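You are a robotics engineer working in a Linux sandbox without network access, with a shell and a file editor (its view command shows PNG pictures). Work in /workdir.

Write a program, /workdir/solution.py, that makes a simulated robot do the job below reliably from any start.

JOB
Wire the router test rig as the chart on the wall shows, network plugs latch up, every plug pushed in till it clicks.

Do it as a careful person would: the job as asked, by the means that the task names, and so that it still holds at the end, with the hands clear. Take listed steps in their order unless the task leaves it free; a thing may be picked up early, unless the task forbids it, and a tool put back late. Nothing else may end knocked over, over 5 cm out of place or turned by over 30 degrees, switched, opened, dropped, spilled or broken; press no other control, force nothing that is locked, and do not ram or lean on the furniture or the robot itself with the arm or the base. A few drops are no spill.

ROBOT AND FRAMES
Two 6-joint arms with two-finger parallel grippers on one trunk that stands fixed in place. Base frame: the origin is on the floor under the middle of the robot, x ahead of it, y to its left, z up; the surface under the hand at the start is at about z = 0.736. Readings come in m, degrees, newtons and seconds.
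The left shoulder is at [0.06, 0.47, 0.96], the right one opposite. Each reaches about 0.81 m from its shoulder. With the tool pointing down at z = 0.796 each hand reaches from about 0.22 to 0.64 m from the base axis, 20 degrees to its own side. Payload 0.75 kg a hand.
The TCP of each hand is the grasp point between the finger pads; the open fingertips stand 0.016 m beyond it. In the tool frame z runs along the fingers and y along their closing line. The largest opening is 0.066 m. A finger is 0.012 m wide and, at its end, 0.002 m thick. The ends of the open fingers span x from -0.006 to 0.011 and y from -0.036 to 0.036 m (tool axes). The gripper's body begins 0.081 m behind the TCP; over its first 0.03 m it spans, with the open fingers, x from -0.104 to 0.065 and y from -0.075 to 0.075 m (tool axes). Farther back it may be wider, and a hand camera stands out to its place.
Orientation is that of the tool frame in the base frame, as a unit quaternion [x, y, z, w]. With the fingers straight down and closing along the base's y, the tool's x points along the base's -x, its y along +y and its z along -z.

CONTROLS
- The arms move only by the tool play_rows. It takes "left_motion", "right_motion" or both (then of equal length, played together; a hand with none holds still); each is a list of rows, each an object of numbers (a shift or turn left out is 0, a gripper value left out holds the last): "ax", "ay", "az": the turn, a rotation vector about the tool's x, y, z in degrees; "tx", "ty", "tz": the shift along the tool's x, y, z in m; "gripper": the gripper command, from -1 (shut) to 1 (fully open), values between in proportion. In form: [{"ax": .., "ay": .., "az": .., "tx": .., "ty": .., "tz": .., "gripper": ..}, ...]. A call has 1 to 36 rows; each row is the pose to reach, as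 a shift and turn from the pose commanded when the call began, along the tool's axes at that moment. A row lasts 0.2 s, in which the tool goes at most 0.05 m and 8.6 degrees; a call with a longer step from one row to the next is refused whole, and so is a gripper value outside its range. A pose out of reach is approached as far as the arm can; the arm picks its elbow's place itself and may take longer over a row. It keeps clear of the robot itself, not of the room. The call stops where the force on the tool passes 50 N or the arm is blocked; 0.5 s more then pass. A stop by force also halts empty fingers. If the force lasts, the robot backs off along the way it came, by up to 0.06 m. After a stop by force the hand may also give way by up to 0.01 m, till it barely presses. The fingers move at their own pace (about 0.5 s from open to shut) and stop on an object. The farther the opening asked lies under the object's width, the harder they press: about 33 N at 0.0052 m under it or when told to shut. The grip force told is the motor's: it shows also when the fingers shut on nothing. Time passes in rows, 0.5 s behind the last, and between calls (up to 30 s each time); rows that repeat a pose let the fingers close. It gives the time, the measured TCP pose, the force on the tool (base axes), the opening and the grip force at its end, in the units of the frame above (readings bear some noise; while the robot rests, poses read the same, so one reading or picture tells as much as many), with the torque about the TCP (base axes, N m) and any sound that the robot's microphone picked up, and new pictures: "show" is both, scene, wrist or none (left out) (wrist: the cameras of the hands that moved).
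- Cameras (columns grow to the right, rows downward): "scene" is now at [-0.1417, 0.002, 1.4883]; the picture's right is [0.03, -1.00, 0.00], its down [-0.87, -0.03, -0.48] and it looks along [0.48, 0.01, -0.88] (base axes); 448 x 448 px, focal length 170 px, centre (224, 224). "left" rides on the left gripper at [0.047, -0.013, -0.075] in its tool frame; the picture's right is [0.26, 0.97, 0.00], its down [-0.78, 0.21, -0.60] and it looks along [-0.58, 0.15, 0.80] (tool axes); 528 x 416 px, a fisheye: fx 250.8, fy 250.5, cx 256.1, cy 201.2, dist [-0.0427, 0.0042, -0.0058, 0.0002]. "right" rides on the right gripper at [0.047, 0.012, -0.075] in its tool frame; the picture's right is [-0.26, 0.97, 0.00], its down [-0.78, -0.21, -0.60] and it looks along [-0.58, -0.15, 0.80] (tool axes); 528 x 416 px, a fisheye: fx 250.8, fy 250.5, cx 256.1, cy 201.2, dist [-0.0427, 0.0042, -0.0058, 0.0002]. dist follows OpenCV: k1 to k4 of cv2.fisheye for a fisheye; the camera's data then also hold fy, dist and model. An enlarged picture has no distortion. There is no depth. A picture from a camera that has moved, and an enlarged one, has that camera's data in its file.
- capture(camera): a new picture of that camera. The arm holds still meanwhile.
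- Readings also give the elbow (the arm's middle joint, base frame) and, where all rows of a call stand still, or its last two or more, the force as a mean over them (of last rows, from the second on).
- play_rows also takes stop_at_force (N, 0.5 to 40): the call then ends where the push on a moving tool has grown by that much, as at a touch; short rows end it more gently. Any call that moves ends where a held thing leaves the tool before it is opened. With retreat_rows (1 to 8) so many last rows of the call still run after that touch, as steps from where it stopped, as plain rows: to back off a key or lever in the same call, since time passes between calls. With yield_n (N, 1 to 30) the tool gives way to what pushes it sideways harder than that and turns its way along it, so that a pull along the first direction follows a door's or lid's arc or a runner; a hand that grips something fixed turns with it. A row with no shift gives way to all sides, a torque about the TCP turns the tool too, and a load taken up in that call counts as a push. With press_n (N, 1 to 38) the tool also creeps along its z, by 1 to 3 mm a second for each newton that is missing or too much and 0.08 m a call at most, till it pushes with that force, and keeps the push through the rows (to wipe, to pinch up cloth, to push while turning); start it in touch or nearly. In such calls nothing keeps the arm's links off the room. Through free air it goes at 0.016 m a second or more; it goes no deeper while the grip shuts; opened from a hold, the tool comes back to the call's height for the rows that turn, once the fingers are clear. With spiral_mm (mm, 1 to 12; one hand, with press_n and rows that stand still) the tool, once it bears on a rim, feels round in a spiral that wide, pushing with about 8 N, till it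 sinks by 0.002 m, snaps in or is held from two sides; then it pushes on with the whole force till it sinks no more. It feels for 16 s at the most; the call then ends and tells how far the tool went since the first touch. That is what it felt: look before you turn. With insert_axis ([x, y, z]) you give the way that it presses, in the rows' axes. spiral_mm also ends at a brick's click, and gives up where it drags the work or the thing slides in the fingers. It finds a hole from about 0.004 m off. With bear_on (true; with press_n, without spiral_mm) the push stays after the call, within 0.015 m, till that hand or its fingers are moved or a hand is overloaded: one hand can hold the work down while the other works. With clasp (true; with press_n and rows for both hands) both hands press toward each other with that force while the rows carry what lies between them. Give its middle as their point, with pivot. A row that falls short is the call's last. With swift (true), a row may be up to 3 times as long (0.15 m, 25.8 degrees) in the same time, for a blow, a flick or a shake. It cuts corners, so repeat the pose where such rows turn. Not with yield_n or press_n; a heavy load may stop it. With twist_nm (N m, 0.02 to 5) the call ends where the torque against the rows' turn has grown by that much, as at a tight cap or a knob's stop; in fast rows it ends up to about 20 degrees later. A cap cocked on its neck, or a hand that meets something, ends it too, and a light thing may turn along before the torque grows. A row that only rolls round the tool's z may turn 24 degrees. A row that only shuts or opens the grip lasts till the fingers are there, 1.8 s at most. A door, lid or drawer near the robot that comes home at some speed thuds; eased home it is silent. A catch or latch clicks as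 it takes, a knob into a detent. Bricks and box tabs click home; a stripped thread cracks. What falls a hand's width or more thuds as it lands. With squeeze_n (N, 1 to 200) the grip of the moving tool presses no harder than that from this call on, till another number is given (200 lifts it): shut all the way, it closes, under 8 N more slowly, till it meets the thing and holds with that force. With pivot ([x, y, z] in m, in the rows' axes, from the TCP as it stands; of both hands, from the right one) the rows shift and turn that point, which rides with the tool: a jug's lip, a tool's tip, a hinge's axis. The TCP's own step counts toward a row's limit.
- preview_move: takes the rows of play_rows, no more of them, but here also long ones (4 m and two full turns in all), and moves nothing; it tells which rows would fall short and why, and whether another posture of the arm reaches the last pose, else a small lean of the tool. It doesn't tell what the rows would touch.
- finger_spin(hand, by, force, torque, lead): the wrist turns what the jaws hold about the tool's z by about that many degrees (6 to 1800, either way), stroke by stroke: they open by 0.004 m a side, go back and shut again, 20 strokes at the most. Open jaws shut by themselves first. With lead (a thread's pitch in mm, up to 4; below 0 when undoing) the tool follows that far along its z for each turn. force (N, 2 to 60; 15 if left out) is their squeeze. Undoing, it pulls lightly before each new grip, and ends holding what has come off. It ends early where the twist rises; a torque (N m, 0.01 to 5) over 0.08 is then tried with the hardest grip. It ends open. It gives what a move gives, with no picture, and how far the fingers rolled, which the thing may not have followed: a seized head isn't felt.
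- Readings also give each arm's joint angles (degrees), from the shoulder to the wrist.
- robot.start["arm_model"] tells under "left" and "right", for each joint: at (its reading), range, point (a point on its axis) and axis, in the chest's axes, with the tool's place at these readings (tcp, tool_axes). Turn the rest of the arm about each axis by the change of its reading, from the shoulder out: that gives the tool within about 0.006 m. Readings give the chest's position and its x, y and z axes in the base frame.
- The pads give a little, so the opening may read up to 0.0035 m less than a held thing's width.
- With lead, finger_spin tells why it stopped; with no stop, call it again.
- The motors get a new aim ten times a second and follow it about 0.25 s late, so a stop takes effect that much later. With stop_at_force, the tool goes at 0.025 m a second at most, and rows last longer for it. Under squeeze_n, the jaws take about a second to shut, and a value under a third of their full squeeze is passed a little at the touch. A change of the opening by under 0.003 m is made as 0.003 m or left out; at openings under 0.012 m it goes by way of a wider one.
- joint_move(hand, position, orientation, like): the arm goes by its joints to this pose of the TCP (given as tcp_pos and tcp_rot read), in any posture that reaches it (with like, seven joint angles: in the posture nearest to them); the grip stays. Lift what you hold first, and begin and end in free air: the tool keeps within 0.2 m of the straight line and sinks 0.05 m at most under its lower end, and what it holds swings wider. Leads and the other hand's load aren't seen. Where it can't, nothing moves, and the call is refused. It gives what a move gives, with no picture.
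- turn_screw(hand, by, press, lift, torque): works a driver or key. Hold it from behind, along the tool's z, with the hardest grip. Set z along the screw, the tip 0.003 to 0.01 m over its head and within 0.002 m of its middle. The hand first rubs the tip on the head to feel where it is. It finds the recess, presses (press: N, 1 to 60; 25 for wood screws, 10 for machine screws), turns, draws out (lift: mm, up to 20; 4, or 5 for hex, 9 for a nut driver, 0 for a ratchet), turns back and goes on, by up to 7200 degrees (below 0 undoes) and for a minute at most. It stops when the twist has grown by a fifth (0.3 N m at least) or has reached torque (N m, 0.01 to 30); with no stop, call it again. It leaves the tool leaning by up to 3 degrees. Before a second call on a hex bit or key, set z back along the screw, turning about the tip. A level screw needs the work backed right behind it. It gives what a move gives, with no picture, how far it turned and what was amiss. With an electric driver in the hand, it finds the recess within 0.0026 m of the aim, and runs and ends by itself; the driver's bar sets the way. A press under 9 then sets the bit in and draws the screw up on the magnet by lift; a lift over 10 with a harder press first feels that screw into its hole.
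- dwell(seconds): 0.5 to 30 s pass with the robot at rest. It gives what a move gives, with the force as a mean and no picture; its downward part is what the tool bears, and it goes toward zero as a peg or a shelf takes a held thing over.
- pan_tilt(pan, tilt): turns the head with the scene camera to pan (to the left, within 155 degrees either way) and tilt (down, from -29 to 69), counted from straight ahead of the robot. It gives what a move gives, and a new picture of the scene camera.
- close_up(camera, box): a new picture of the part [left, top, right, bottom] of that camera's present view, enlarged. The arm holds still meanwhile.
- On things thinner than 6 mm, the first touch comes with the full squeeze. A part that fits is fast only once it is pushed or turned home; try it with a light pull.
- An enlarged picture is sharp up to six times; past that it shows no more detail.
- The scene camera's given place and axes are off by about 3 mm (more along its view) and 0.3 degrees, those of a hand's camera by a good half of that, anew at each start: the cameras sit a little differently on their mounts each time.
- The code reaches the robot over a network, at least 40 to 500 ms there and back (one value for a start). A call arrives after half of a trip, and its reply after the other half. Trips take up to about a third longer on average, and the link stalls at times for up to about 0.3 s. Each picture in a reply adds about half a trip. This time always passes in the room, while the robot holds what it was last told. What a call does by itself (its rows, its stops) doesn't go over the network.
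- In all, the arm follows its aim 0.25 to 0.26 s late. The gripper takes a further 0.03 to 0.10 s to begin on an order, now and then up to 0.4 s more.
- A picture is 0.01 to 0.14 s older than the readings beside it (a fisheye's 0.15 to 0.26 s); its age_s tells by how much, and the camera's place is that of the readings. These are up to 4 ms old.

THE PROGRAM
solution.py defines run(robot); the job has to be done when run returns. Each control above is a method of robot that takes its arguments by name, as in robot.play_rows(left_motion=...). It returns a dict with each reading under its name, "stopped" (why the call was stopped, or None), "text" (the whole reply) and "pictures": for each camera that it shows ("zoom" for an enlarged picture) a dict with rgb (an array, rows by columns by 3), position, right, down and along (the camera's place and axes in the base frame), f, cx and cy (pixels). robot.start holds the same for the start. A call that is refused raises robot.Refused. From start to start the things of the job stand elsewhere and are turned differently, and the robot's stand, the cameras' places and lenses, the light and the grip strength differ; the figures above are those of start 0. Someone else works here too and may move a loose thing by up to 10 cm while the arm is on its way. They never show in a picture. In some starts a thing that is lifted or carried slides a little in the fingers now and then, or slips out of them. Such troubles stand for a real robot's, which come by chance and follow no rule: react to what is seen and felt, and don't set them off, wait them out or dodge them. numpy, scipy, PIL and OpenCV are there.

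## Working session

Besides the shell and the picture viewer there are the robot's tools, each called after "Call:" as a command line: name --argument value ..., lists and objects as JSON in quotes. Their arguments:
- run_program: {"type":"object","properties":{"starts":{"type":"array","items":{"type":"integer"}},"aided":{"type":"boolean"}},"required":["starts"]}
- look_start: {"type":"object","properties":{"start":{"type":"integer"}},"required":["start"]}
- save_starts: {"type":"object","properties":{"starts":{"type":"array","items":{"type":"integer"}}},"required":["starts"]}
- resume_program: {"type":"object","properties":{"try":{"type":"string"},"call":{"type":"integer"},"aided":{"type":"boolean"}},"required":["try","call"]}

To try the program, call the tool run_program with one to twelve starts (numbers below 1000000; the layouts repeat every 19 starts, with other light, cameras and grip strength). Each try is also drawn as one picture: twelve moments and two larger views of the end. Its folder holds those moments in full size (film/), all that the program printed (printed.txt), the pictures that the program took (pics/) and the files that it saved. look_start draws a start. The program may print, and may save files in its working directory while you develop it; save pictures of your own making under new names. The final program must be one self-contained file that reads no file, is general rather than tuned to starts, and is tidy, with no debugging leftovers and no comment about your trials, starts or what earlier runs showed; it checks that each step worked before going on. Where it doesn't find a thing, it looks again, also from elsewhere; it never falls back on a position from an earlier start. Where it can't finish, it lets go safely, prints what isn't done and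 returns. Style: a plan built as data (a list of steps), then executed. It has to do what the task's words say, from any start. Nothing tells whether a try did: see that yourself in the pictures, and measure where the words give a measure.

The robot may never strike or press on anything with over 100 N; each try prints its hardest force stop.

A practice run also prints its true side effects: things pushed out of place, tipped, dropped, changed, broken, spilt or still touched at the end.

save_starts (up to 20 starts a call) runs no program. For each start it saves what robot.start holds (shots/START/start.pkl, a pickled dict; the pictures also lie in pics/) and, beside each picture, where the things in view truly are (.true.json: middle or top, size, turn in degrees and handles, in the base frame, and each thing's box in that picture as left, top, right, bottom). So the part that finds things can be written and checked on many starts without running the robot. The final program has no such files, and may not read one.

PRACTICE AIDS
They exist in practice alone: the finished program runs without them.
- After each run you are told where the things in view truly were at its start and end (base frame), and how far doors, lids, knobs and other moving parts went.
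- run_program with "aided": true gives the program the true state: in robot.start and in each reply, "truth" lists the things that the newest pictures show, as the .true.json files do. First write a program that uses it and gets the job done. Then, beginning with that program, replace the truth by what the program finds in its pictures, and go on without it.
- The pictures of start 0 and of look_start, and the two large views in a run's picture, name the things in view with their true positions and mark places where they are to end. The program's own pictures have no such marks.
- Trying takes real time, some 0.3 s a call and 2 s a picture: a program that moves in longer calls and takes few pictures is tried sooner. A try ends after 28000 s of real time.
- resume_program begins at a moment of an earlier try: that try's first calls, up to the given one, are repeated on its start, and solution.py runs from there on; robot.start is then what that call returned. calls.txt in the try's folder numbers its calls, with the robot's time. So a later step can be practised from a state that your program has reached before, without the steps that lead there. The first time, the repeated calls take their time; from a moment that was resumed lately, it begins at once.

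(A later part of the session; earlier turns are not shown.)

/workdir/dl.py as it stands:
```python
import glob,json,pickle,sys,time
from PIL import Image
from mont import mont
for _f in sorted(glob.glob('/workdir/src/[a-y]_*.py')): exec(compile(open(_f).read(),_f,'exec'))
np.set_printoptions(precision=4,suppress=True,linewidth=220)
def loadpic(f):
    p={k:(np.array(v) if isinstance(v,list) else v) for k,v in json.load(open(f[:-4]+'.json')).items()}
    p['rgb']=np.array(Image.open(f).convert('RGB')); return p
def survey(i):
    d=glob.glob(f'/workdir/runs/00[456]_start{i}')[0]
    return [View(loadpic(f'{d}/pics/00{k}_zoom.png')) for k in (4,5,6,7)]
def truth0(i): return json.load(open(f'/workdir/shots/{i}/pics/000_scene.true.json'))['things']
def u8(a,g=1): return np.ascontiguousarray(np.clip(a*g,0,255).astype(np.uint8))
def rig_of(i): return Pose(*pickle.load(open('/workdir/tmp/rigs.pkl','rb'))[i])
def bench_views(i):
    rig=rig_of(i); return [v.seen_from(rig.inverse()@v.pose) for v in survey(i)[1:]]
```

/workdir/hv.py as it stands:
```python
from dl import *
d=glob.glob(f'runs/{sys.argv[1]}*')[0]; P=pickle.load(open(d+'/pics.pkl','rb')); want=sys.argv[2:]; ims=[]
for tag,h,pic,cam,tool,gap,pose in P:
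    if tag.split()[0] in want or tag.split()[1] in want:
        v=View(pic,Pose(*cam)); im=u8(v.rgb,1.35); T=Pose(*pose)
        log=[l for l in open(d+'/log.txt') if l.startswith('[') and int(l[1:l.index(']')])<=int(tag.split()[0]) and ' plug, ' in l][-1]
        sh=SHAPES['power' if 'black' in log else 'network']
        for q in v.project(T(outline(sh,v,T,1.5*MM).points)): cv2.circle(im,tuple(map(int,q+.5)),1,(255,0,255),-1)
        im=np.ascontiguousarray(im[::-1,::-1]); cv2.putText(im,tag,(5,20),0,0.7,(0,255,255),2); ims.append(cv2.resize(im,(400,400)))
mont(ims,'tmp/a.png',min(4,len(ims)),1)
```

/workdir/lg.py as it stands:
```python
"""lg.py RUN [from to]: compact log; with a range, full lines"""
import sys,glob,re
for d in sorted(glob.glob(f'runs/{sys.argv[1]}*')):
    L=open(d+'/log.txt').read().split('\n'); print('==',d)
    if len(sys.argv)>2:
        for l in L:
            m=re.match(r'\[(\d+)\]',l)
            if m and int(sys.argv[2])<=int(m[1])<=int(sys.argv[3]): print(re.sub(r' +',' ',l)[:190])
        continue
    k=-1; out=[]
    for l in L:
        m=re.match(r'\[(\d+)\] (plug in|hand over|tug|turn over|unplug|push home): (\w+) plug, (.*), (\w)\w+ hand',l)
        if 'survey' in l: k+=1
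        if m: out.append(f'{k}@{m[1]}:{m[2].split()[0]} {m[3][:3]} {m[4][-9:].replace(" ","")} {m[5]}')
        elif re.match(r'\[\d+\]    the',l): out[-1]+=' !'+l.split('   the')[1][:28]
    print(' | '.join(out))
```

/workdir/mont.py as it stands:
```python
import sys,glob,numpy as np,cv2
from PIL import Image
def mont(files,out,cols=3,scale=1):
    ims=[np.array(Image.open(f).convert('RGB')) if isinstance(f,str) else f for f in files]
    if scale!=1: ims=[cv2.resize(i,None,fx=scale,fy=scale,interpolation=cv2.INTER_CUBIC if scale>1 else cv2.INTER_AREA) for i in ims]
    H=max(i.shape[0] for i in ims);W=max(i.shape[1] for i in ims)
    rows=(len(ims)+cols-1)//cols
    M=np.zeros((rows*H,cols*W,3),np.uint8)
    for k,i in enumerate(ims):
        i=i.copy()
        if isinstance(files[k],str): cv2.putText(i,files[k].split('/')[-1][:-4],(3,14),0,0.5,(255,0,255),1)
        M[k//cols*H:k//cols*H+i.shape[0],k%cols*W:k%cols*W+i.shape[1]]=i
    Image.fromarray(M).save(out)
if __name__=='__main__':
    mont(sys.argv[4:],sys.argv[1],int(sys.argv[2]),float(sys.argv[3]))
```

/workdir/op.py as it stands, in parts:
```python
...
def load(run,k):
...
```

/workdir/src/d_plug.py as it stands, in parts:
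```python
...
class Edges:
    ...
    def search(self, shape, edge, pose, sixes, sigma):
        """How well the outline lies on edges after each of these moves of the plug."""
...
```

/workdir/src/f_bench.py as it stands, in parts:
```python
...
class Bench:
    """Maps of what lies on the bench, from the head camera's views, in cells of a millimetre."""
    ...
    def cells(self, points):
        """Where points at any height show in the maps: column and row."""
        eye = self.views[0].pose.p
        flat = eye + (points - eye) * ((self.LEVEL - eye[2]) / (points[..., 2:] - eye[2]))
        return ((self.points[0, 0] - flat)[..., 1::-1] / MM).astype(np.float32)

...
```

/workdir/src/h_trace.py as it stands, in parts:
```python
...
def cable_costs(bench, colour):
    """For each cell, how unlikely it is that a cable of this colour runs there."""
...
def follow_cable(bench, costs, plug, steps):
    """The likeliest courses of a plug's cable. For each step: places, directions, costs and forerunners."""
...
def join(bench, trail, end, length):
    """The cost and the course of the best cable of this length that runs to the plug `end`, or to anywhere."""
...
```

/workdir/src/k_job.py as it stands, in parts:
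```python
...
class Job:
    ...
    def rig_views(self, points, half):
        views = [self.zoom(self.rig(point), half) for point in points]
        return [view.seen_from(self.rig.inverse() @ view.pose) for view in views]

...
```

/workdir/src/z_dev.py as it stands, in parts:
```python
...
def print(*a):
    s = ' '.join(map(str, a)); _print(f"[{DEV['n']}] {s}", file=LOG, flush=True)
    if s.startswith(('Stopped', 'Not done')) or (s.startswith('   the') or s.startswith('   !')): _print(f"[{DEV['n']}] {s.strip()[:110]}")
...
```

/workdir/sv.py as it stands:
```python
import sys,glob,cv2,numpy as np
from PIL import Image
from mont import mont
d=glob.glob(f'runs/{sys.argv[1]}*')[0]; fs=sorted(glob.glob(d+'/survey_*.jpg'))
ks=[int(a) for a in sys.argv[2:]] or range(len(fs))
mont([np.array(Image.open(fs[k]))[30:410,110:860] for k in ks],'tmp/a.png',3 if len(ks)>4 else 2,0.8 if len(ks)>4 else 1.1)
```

View /workdir/tmp/a.png

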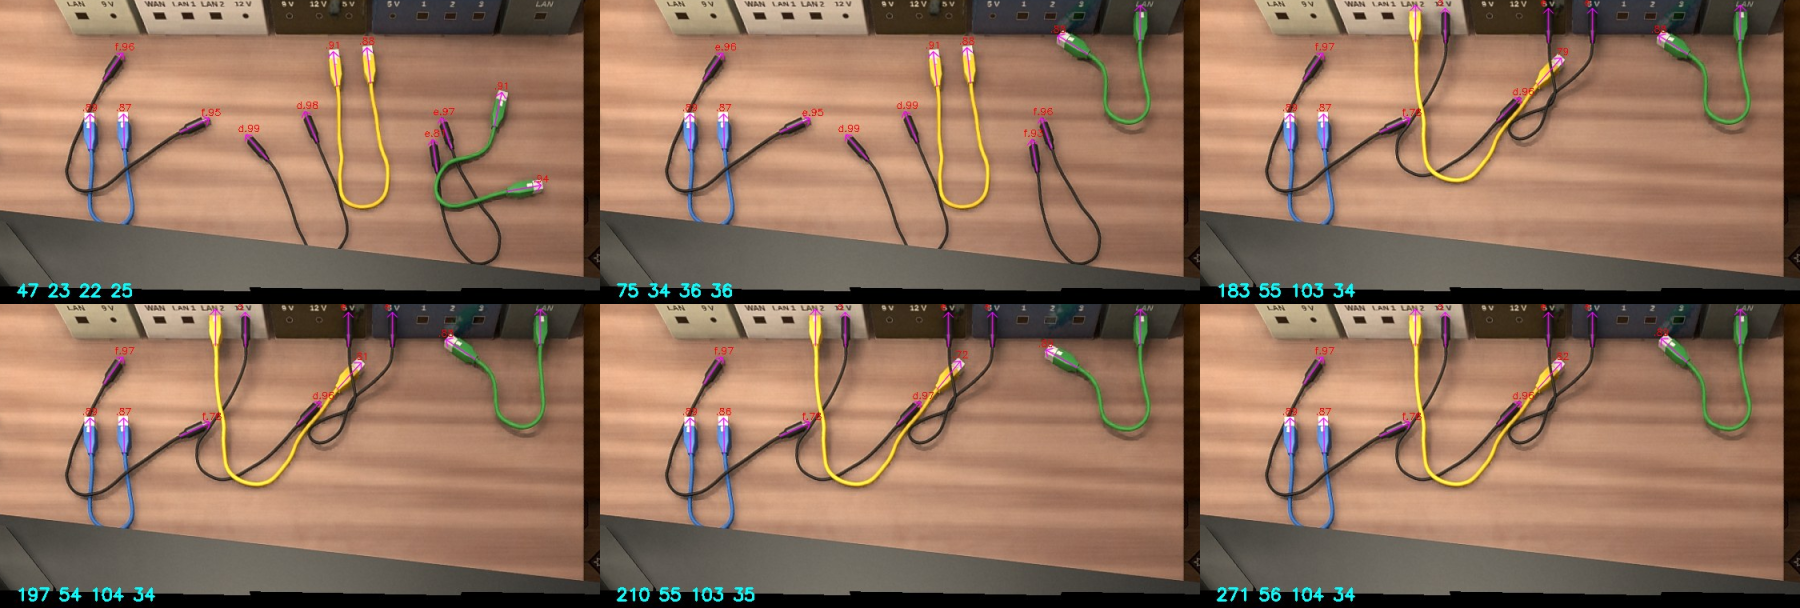

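```bash
cd /workdir && python3 sv.py 018_start1 0 1 4 5 13 18; grep -h "press" runs/018_start*/log.txt | sed 's/ \+/ /g' | cut -c1-100 | awk '{printf "%s | ", $0} NR%2==0{print ""}' | head -60
```

```text
[70] press [ 1.2 -0. -0.5] -> [10. -0.6 -1.8] snap : it sank and bears again, or is held from | [95] press [ 2.2 0.2 -0.6] -> [ 9.8 -0. -1.2] snap : it sank and bears again, or is held from | 
[141] press [ 1.2 0.4 -0.6] -> [10.5 -0.1 -2.7] snap : it sank and bears again, or is held from | [166] press [ 0.7 -0.8 -0.6] -> [ 9.2 0.1 -1.4] None : it sank and bears again, or is held from | 
[167] press [ 9.2 0.1 -1.4] -> [13.2 0.2 -3.9] snap : it sank and bears again, or is held from | [193] press [ 1.9 -0.2 0. ] -> [13.8 0.4 -2.9] snap : it sank and bears again, or is held from | 
[218] press [ 1.3 0.5 -0.9] -> [10.8 0.4 -2.8] snap : it sank and bears again, or is held from | [243] press [ 1.2 -0. -0.5] -> [13.2 0. -1.6] snap : it sank and bears again, or is held from | 
[273] press [ 1.1 0.1 -0.6] -> [10.5 0.8 -2.6] snap ): the force on the tool passed its limit  | [299] press [ 1.4 0.5 -0.8] -> [13.6 0.2 -2. ] snap ): the force on the tool passed its limit  | 
[324] press [ 2. -0. 0.] -> [13.7 -0. -2. ] snap ): the force on the tool passed its limit  | [353] press [ 2.1 0.1 -0.4] -> [10.3 -0.4 -1.3] snap : the force on the tool passed its limit a | 
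[78] press [2.1 0.3 0.1] -> [11.7 -0.5 -2.9] None : it sank and bears again, or is held from | [79] press [11.7 -0.5 -2.9] -> [14.6 -1.2 -3.9] snap : it sank and bears again, or is held from | 
[104] press [ 2. -1.1 0.7] -> [16.5 -0.6 -4. ] snap : the force on the tool passed its limit a | [129] press [ 1.4 -0.2 -0.1] -> [ 6.4 -2.9 -3.7] None : the force on the tool passed its limit a | 
[130] press [ 6.4 -2.9 -3.7] -> [11.1 -3.1 -4. ] snap : the force on the tool passed its limit a | [155] press [ 0.8 -0.2 0.3] -> [21.4 -1.9 2.8] None : the held thing left the tool; the comman | 
[156] press [21.4 -1.9 2.8] -> [20.6 -6.6 5.6] None  | [157] press [20.6 -6.6 5.6] -> [20.7 -5.6 6.7] None  | 
[183] press [ 1.3 -0.5 0.1] -> [11.3 -2.7 -3.7] snap : it sank and bears again, or is held from | [208] press [ 1.4 -0.1 -0.4] -> [12. -0.9 -4.1] snap : it sank and bears again, or is held from | 
[233] press [1.9 0. 0.1] -> [ 9.3 -1. -2.9] None : it sank and bears again, or is held from | [234] press [ 9.3 -1. -2.9] -> [14.9 -1.6 -3.6] snap : it sank and bears again, or is held from | 
[261] press [ 1.9 -0.4 0. ] -> [10.8 0.1 -4.3] snap ): the force on the tool passed its limit  | [307] press [ 0.1 -1.1 0.1] -> [11.1 -2.9 -1.1] snap : it sank and bears again, or is held from | 
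[333] press [ 1.5 -0.1 -0. ] -> [ 7.9 0.5 -4.4] None ): it sank and bears again, or is held fro | [334] press [ 7.9 0.5 -4.4] -> [13.8 0.5 -5.2] snap ): it sank and bears again, or is held fro | 
[360] press [ 1.4 -0. -0.2] -> [13.9 0.5 -3.1] snap ): it sank and bears again, or is held fro | [442] press [ 1.7 0.3 -0.5] -> [11.1 0.3 -2.2] None ): it sank and bears again, or is held fro | 
[443] press [11.1 0.3 -2.2] -> [13.9 0.4 -3.7] snap ): it sank and bears again, or is held fro | [67] press [ 2.8 -0.2 -0.6] -> [14. 0.7 -3.1] snap ): the force on the tool passed its limit  | 
[94] press [ 1.8 -0.2 -0.4] -> [10.1 -0.3 -1.8] snap : it sank and bears again, or is held from | [119] press [2.5 0.2 0. ] -> [13.9 -0.4 -1.5] snap : it sank and bears again, or is held from | 
[146] press [0.9 0.4 0.9] -> [10.6 0.9 -0.2] snap ): the force on the tool passed its limit  | [175] press [ 0.4 -0. -0.1] -> [ 9.9 -0.6 -1.5] snap : it sank and bears again, or is held from | 
[67] press [2. 0.5 0.4] -> [11. 0.8 -2.7] snap ): it sank and bears again, or is held fro | [93] press [ 1.6 0.2 -0.3] -> [13.9 0.5 -2.4] snap ): it sank and bears again, or is held fro | 
[124] press [ 1.4 -0.2 -0.3] -> [10.1 -0.8 -1.4] snap : it sank and bears again, or is held from | [150] press [2. 0. 0.1] -> [13.8 0.4 -1.5] snap ): it sank and bears again, or is held fro | 
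[211] press [ 2. -0.7 -0.9] -> [11.1 0.1 -1.2] snap ): it sank and bears again, or is held fro | [254] press [ 0.9 -0.5 -1.1] -> [13.7 0.2 -1.4] snap ): it sank and bears again, or is held fro | 
[282] press [ 2.1 -0.1 -0.3] -> [11.7 -0.7 -4.8] None : the force on the tool passed its limit a | [283] press [11.7 -0.7 -4.8] -> [16. -0.8 -6.1] snap : the force on the tool passed its limit a | 
[309] press [ 1.4 -0.1 0.3] -> [ 9.8 -0.7 -1.5] snap : it sank and bears again, or is held from | [334] press [ 2.6 -0.1 0.3] -> [14.2 -0.7 -2.6] snap : it sank and bears again, or is held from | 
[360] press [ 1.8 -0.4 -0.5] -> [14.1 0. -3. ] snap : it sank and bears again, or is held from | [388] press [ 1.4 0. -0.3] -> [10.7 -0.4 -2.5] snap : it sank and bears again, or is held from | 
[431] press [ 2.4 0. -0.1] -> [14.2 -0.6 -2.6] snap : it sank and bears again, or is held from | 
```

View /workdir/tmp/a.png

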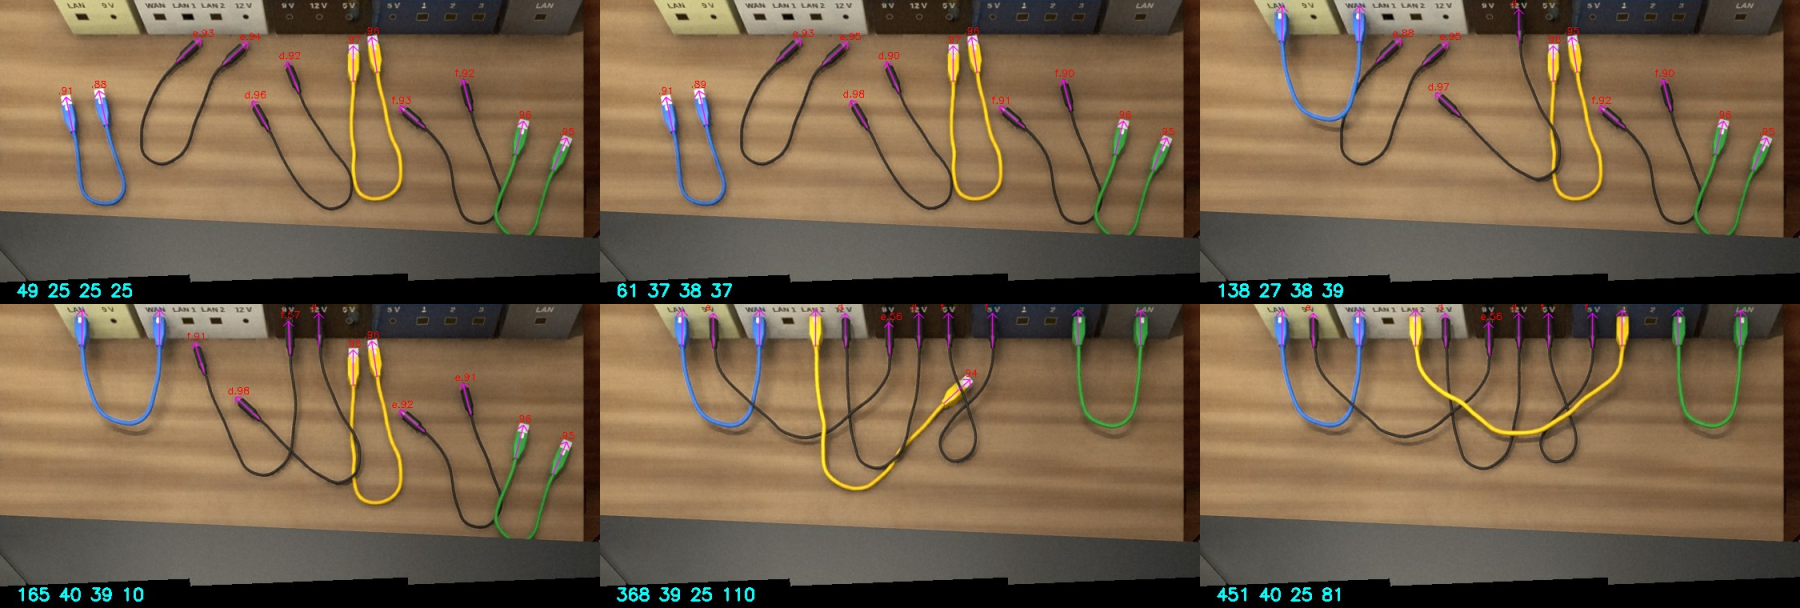

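```bash
cd /workdir && ls runs/018_start1 runs/018_start1/film | head -40; grep -E "^ *(5[0-7]|15[4-6])\b" runs/018_start1/calls.txt | cut -c1-330; python3 lg.py 018_start1 0 48;  python3 lg.py 018_start0 103 122; python3 lg.py 018_start3 171 190; python3 hv.py 018_start1 51 140 145 148
```

```text
runs/018_start1:
cal.pkl
calls.txt
film
film.png
log.txt
notes.pkl
pics
pics.pkl
printed.txt
solution.py
survey_00.jpg
survey_01.jpg
survey_02.jpg
survey_03.jpg
survey_04.jpg
survey_05.jpg
survey_06.jpg
survey_07.jpg
survey_08.jpg
survey_09.jpg
survey_10.jpg
survey_11.jpg
survey_12.jpg
survey_13.jpg
survey_14.jpg
survey_15.jpg
survey_16.jpg
survey_17.jpg
survey_18.jpg
surveys.pkl

runs/018_start1/film:
00_0s.png
01_26s.png
02_64s.png
03_94s.png
04_126s.png
05_203s.png
06_270s.png
50 82.0 s play_rows
51 82.2 s close_up
52 83.3 s play_rows
53 85.0 s play_rows
54 86.6 s play_rows
55 88.4 s play_rows
56 90.7 s play_rows
57 94.5 s play_rows
154 274.2 s play_rows
155 284.4 s play_rows
156 301.9 s play_rows
== runs/018_start1
[24] left 8 shots, miss 0.32
[43] right 8 shots, miss 0.33
== runs/018_start0
[103] survey [101, 40, 40] 0 unseen
[103] plug in: blue plug, modem LAN, left hand
[103] at [-76.3 252. 5.9] [-59.2 -0. -0. ] tilt 12 grip 28 open 28 [(0, 'p', 1.3), (2, 'p', 1.3), (6, 'p', 1.5), (9, 'p', 4.4), (12, 'p', 4.6), (1, 'p', 4.7), (13, 'p', 5.0), (8, 'p', 5.5), 
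[105] spot [-74.9 252.9 5.5] [-59.3 -0.3 -0.4] share 0.95 gap 31.6
[108] low [-0.5 -0.1 -0.4]
[111] gauge [-73. 251.8 31.3] [-59.4 -1.1 -0.4] share 0.93 gap 12.7
[114] gauge [-17.1 287.1 29.3] [ 0.2 -4.7 0.6] share 0.95 gap 12.7
[114] socket 0.96 [0.5 0.2]
[114] held [-25.3 0.2 16. ] room 0.3
[114] the plug sits badly in the fingers
== runs/018_start3
[171] survey [27, 40, 40] 0 unseen
[171] plug in: black plug, switch 5 V, right hand
[171] at [ -65.2 -181.7 5.5] [-47.8 -0.1 0. ] tilt 25 grip 26 open 25 [(9, 'p', -0.8), (13, 't', 2.8), (7, 'p', 3.2), (2, 'p', 4.6), (0, 'p', 4.7), (4, 't', 4.8), (6, 'p', 5.3), (1, 'p', 7.7
[174] spot [ -65.9 -179. 2.6] [-42.1 4. -0.1] share 0.43 gap 31.7
[176] low [-0.5 -0.5 1.1]
[179] gauge [ -67.3 -179.2 30.5] [-42.7 -9.7 -0.1] share 0.32 gap 9.7
[179] gauge [ -67.4 -179.2 25.7] [-42.5 12.6 -0.2] share 0.75 gap 9.7
[182] gauge [-18.4 -86.8 29.6] [-0. -0.6 -0.3] share 0.47 gap 9.7
[182] gauge [-18.2 -86.8 35.3] [ 0.1 -9.5 -0. ] share 0.35 gap 9.7
[182] the plug can't be made out in the fingers
```

View /workdir/tmp/a.png

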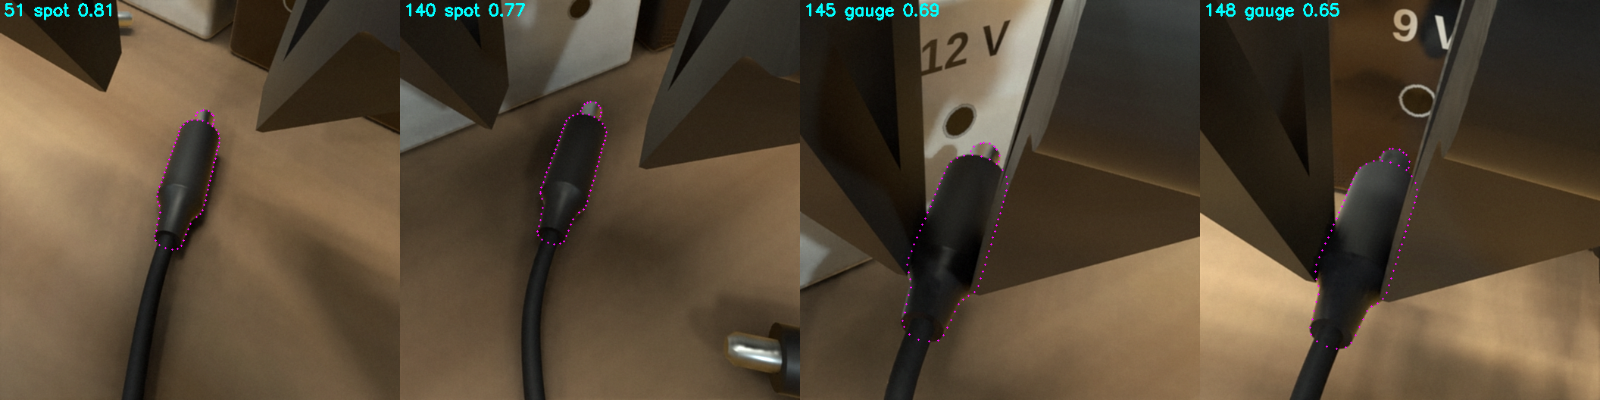

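```bash
cd /workdir && python3 - <<'E'
import re,glob,numpy as np
for d in sorted(glob.glob('runs/018_*')):
    out=[];cur=None
    for l in open(d+'/log.txt'):
        l=re.sub(r'\[\s+','[',l)
        m=re.search(r'(plug in|hand over): (\w+) plug, .*, (\w)\w+ hand',l)
        if m: cur=[m[2][:3],m[3]]; out.append(cur)
        if 'tug:' in l: cur=None
        if cur is None: continue
        if ' tilt ' in l: tilt=np.radians(float(re.search(r'tilt (\d+)',l)[1])); cur.append(f'{np.degrees(tilt):.0f}')
        if ' spot ' in l: cur.append('s'+re.search(r'\[[^\]]*\] +spot \[(.*?)\]',l)[1].split()[2])
        if ' low ' in l: cur.append('l'+re.search(r'low \[(.*?)\]',l)[1].split()[2])
        if ' held ' in l:
            x,_,z=map(float,re.search(r'held \[(.*?)\]',l)[1].split()); cur.append(f'd{16*np.cos(tilt)+6.2*np.sin(tilt)-(x*np.sin(tilt)+z*np.cos(tilt)):.1f}')
    print(d,' | '.join(' '.join(c) for c in out))
E
python3 hv.py 018_start3 174 179 182
```

```text
Traceback (most recent call last):
  File "<stdin>", line 14, in <module>
TypeError: 'NoneType' object is not subscriptable
```

View /workdir/tmp/a.png

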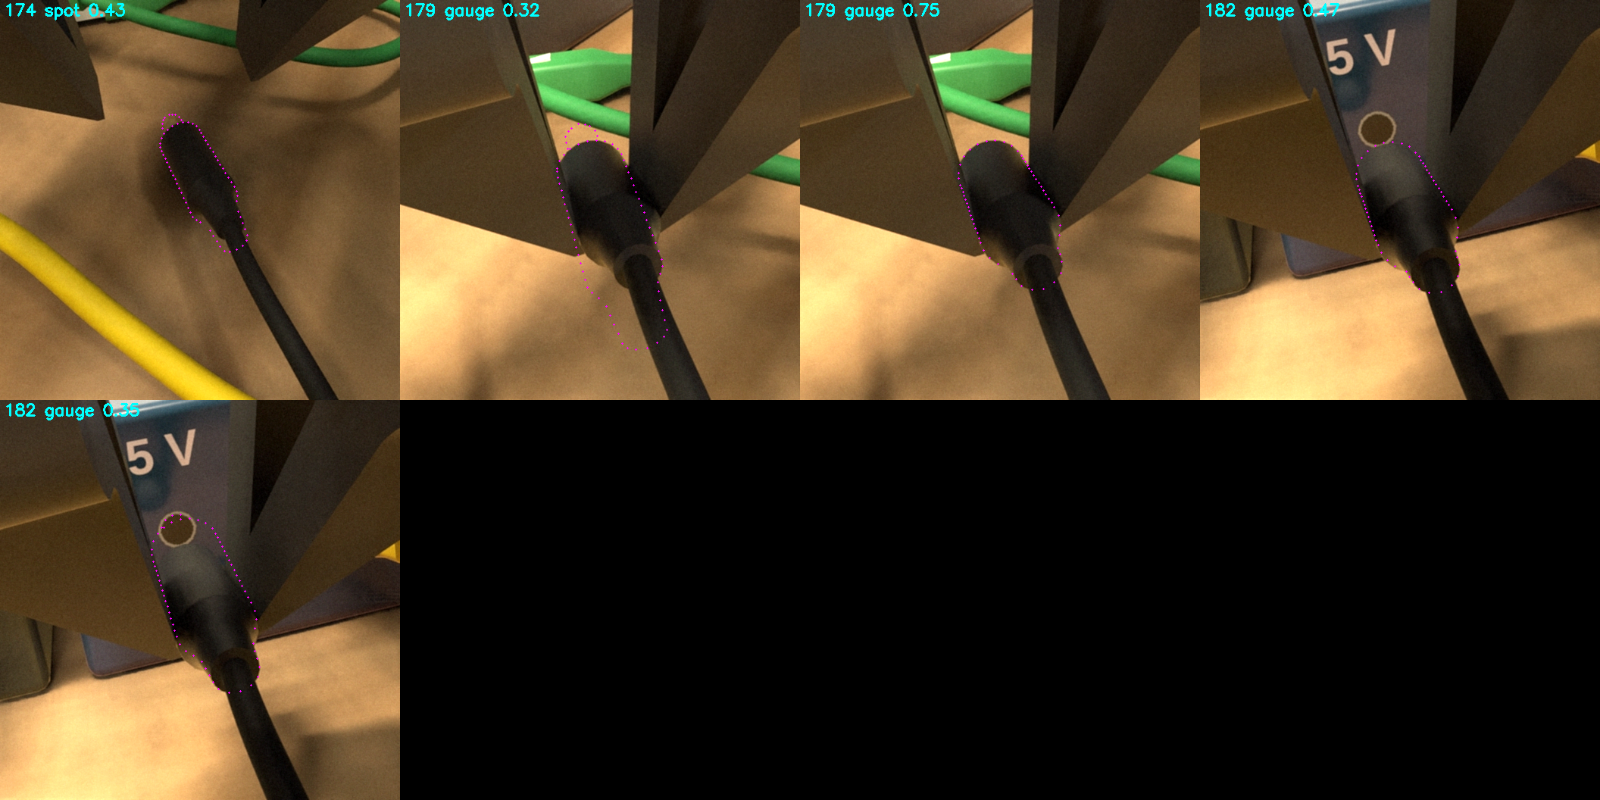

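```bash
cd /workdir && cat > st.py <<'E'
import re,glob,sys,numpy as np
for d in sorted(glob.glob(f'runs/{sys.argv[1]}*')):
    out=[];cur=None
    for l in open(d+'/log.txt'):
        m=re.search(r'(plug in|hand over): (\w+) plug, .*, (\w)\w+ hand',l)
        if m: cur=[m[2][:3],m[3]]; out.append(cur)
        if 'tug:' in l: cur=None
        if cur is None: continue
        if m:=re.search(r' tilt (\d+)',l): tilt=np.radians(float(m[1])); cur.append(m[1])
        if m:=re.search(r' spot \[(.*?)\]',l): cur.append('s'+m[1].split()[2])
        if m:=re.search(r' low \[(.*?)\]',l): cur.append('l'+m[1].split()[2])
        if m:=re.search(r' held \[(.*?)\]',l):
            x,_,z=map(float,m[1].split()); cur.append(f'd{16*np.cos(tilt)+6.2*np.sin(tilt)-(x*np.sin(tilt)+z*np.cos(tilt)):.1f}')
    print(d,' | '.join(' '.join(c) for c in out))
E
python3 st.py 018
```

```text
runs/018_start0 bla l 25 s4.2 l-0.4 d4.1 | bla l 25 s4.7 l0.5 d4.1 | blu l 12 s5.5 l-0.4 d6.5 | bla l 18 s2.4 l1.3 d2.7 | blu l 12 s5.9 l-1. d5.9 | blu l 12 s4.5 l0.8 d3.3 | bla l 18 s4. l1.6 d1.7 | yel l 25 s5.3 l0.3 d3.7 | bla r 25 s2.3 l0.4 d2.0 | gre r 25 s5.4 l-0.4 d3.9 | gre r 25 s4.1 l1. d0.8 | bla l 25 s4. l-0.4 d4.8 | yel l 25 s5.5 l3.4 | yel l 18 s6.2 l1.1 | yel l 12 s6. l0.6 | yel l 18 s6.2 l-0.8 | yel l 18 s5.9 l-0.8
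runs/018_start1 bla l 25 s3.5 l1.4 | blu l 25 s5. l-0.7 d4.8 | blu l 18 s4.3 l-0.9 d5.3 | bla l 25 s3.9 l0.6 d2.0 | bla l 18 s4.3 l-0.2 d3.4 | bla l 25 s4.1 l0.3 d2.0 | bla l 18 s4.3 l1. d2.1 | yel l 25 s4. l0.4 d2.5 | bla r 18 s2.5 l1.4 d-0.0 | yel l 25 s4.9 l-0.8 | bla l 32 s2.2 l-0. d1.6 | gre r 25 s4.5 l-0.8 d4.0 | gre r 25 s4.9 l-0.1 d3.0 | bla l 40 s6. | yel l 18 s5.7 l1. | yel r 18 s2.7 l0. d1.5
runs/018_start2 gre r 25 s4.4 l1.7 d1.8 | bla l 25 s3.9 l-0.6 d4.1 | yel l 25 s5.4 l0.1 d4.1 | bla r 40 s3. l2.4 d1.5 | bla l 25 s3.7 l-1.7 d5.2
runs/018_start3 bla r 25 s1.5 l1.1 d1.2 | gre r 25 s4.6 l-1.7 d5.1 | bla l 25 s2.4 l-2.5 d5.8 | yel r 25 s4.4 l1.8 d1.8 | bla r 25 s2.6 l1.1 | bla r 25 s4.4 l-0.3 d-0.8 | gre r 18 s5.7 l-0.7 d4.7 | bla l 25 s2.8 l1. d2.6 | bla l 25 s3.6 l1.7 d2.3 | blu l 25 s4.8 l2. d2.0 | blu l 18 s5. l0.3 d2.6 | bla l 25 s3.9 l-1.4 d5.2 | yel l 12 s6.2 l1.7 d3.3
```

```bash
cd /workdir && python3 - <<'E'
import re,glob,numpy as np
for d in sorted(glob.glob('runs/018_*')):
    out=[]
    for l in open(d+'/log.txt'):
        if m:=re.search(r'(plug in): (\w+) plug, .*, (\w)\w+ hand',l): c=m[2][:3]+m[3]
        if m:=re.search(r' seated \[(.*?)\] \[(.*?)\] share (\S+)',l): out.append(f'{c} {",".join(m[1].split())} s{m[3]}')
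    print(' | '.join(out))
E
python3 hv.py 018_start1 seated
```

```text
blal 1.1,1.,-0.7 s0.81 | blal 0.9,0.5,0.2 s0.78 | blal 1.2,0.8,0.4 s0.82 | blul 0.3,0.7,0.3 s0.90 | blul 0.3,0.5,0.4 s0.92 | blal 1.,1.2,-0.7 s0.85 | yell -0.,0.4,0.1 s0.86 | blar 0.7,-0.2,-0.8 s0.89 | grer -0.2,0.4,-0. s0.94 | grer -0.3,0.5,0.3 s0.94 | blal 1.1,1.,-0.4 s0.91
blul 0.6,-1.7,0.5 s0.79 | blul 4.7,-0.2,0. s0.30 | blal 1.4,-1.4,-0.3 s0.81 | blal 0.3,-1.2,0.7 s0.83 | blal 1.2,-1.1,-0.7 s0.79 | yell 0.7,-1.5,1. s0.77 | blar 2.1,-0.5,-1.1 s0.74 | blal 0.2,-0.8,0.6 s0.70 | grer -0.3,-0.1,0. s0.88 | grer -0.3,0.1,-0. s0.95 | yelr 0.1,0.1,0. s0.91
grer 0.2,0.2,0.6 s0.93 | blal 1.,0.3,-0.1 s0.76 | yell -0.,0.1,0.1 s0.94 | blar 1.3,-0.,0.2 s0.81 | blal 0.9,0.7,-0.4 s0.81
blar 0.8,-0.2,-0.9 s0.73 | grer 0.1,0.3,0.7 s0.94 | blal 0.6,-0.1,0.1 s0.79 | yelr 0.1,0.3,0.6 s0.95 | blar -0.2,0.2,0.4 s0.79 | grer 0.,0.1,0.5 s0.95 | blal 0.6,-0.4,0.2 s0.75 | blal -0.,-0.3,-0.1 s0.75 | blul 0.5,-0.3,0.3 s0.87 | blul 0.5,-0.5,0.2 s0.80 | blal 1.,0.3,-0.6 s0.82 | yell 0.7,-0.7,0.9 s0.92
```

View /workdir/tmp/a.png

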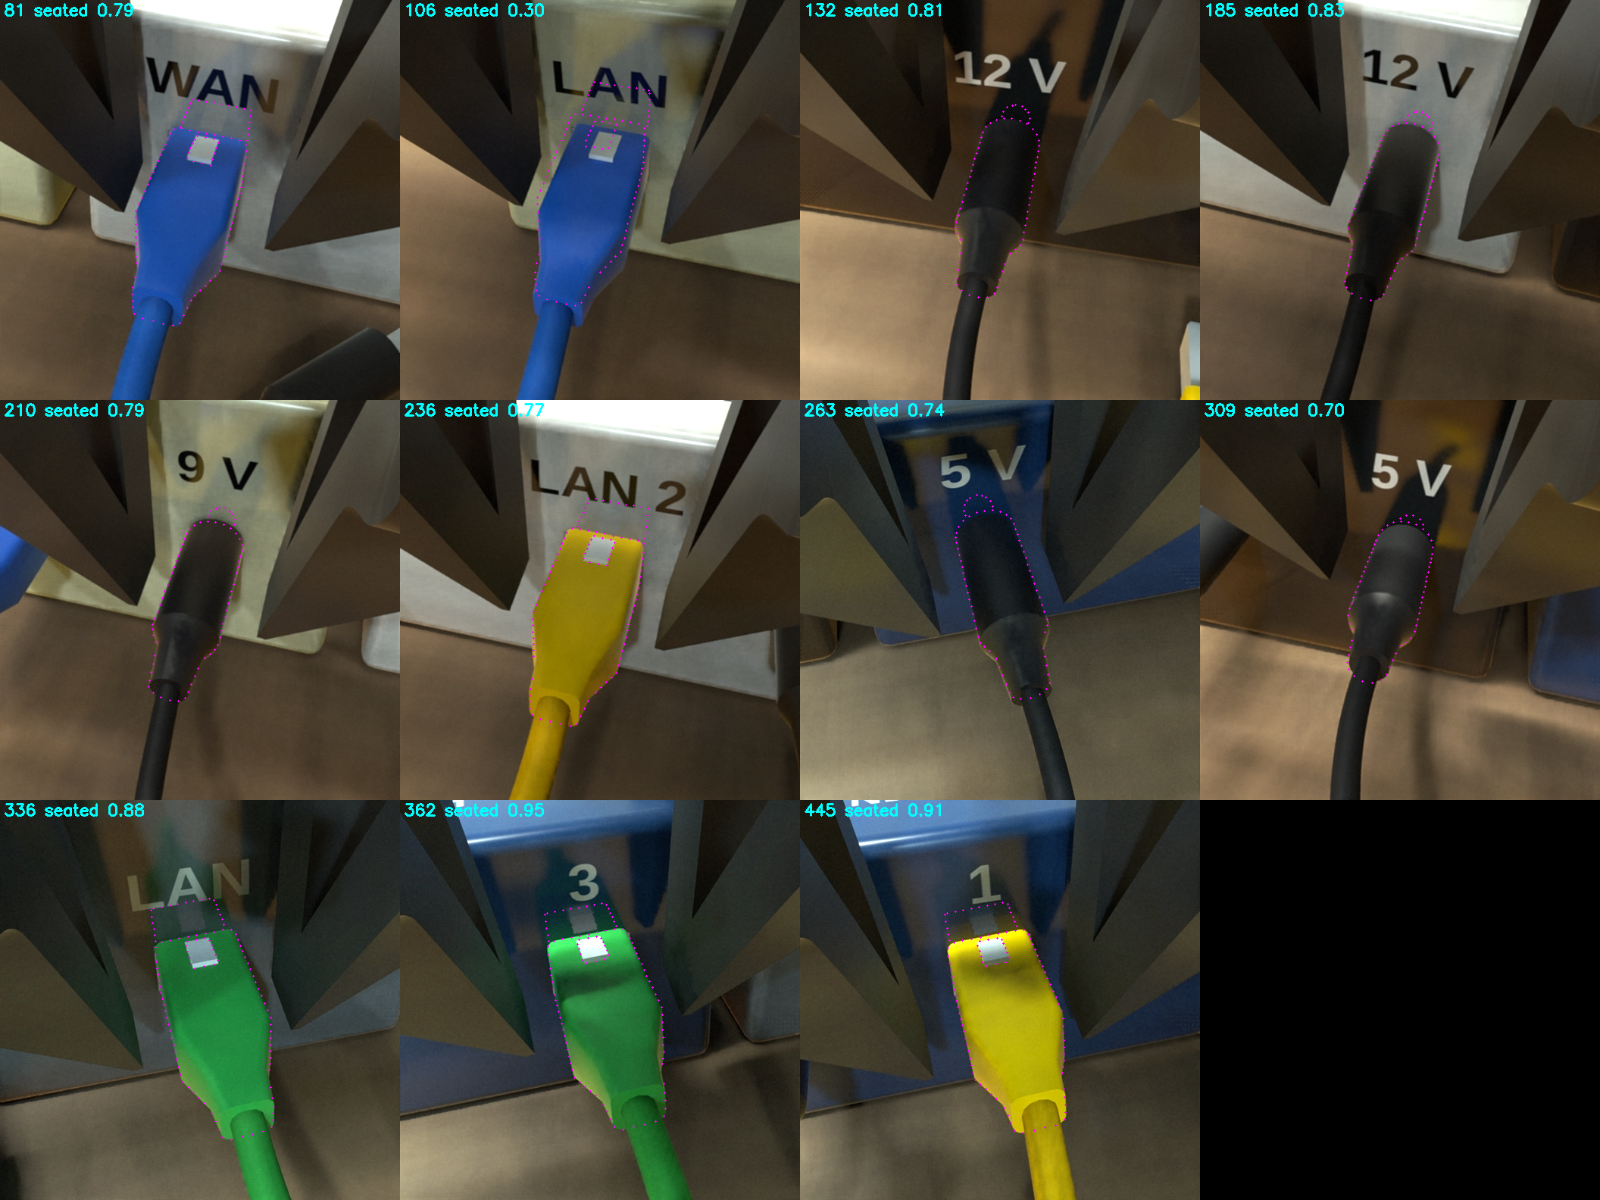

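```bash
cd /workdir && cat > tmp/len.py <<'E'
import sys; sys.path.insert(0,'/workdir')
from op import *
for run,ks in (('018_start0',[0]),('018_start1',[0,18]),('018_start2',[0,1]),('018_start3',[0,16])):
  for k in ks:
    job=load(run,k); B=Bench(job.rig_views()); out=[]
    for c in ('blue','green','yellow'):
        a,b=[p for p in job.plugs if p.colour==c]; tr=follow_cable(B,cable_costs(B,c),a,130)
        col=B.cells(b.collar); best=min(((cost+((pl-col)**2).sum(1)/6).min(),s) for s,(pl,w,cost,_) in enumerate(tr) if s>20)
        out.append((c,(best[1]+1)*4,round(best[0]),bool(a.socket)+bool(b.socket)))
    print(run,k,out)
E
python3 tmp/len.py; python3 op.py 018_start0 0 5 | grep time
```

```text
018_start0 0 [('blue', 216, 4, 0), ('green', 220, 3, 0), ('yellow', 340, 4, 0)]
018_start1 0 [('blue', 224, 4, 0), ('green', 220, 6, 0), ('yellow', 340, 3, 0)]
018_start1 18 [('blue', 240, 3, 2), ('green', 236, 3, 2), ('yellow', 360, 2, 2)]
018_start2 0 [('blue', 220, 9, 0), ('green', 220, 4, 0), ('yellow', 340, 3, 0)]
018_start2 1 [('blue', 220, 9, 0), ('green', 224, 4, 1), ('yellow', 340, 3, 0)]
018_start3 0 [('blue', 220, 4, 0), ('green', 208, 9, 0), ('yellow', 340, 6, 0)]
018_start3 16 [('blue', 240, 4, 2), ('green', 236, 3, 2), ('yellow', 356, 2, 2)]
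0 time 5.6 1.5 [26, 27, 26]
5 time 6.1 1.1 [1, 1, 26]
```

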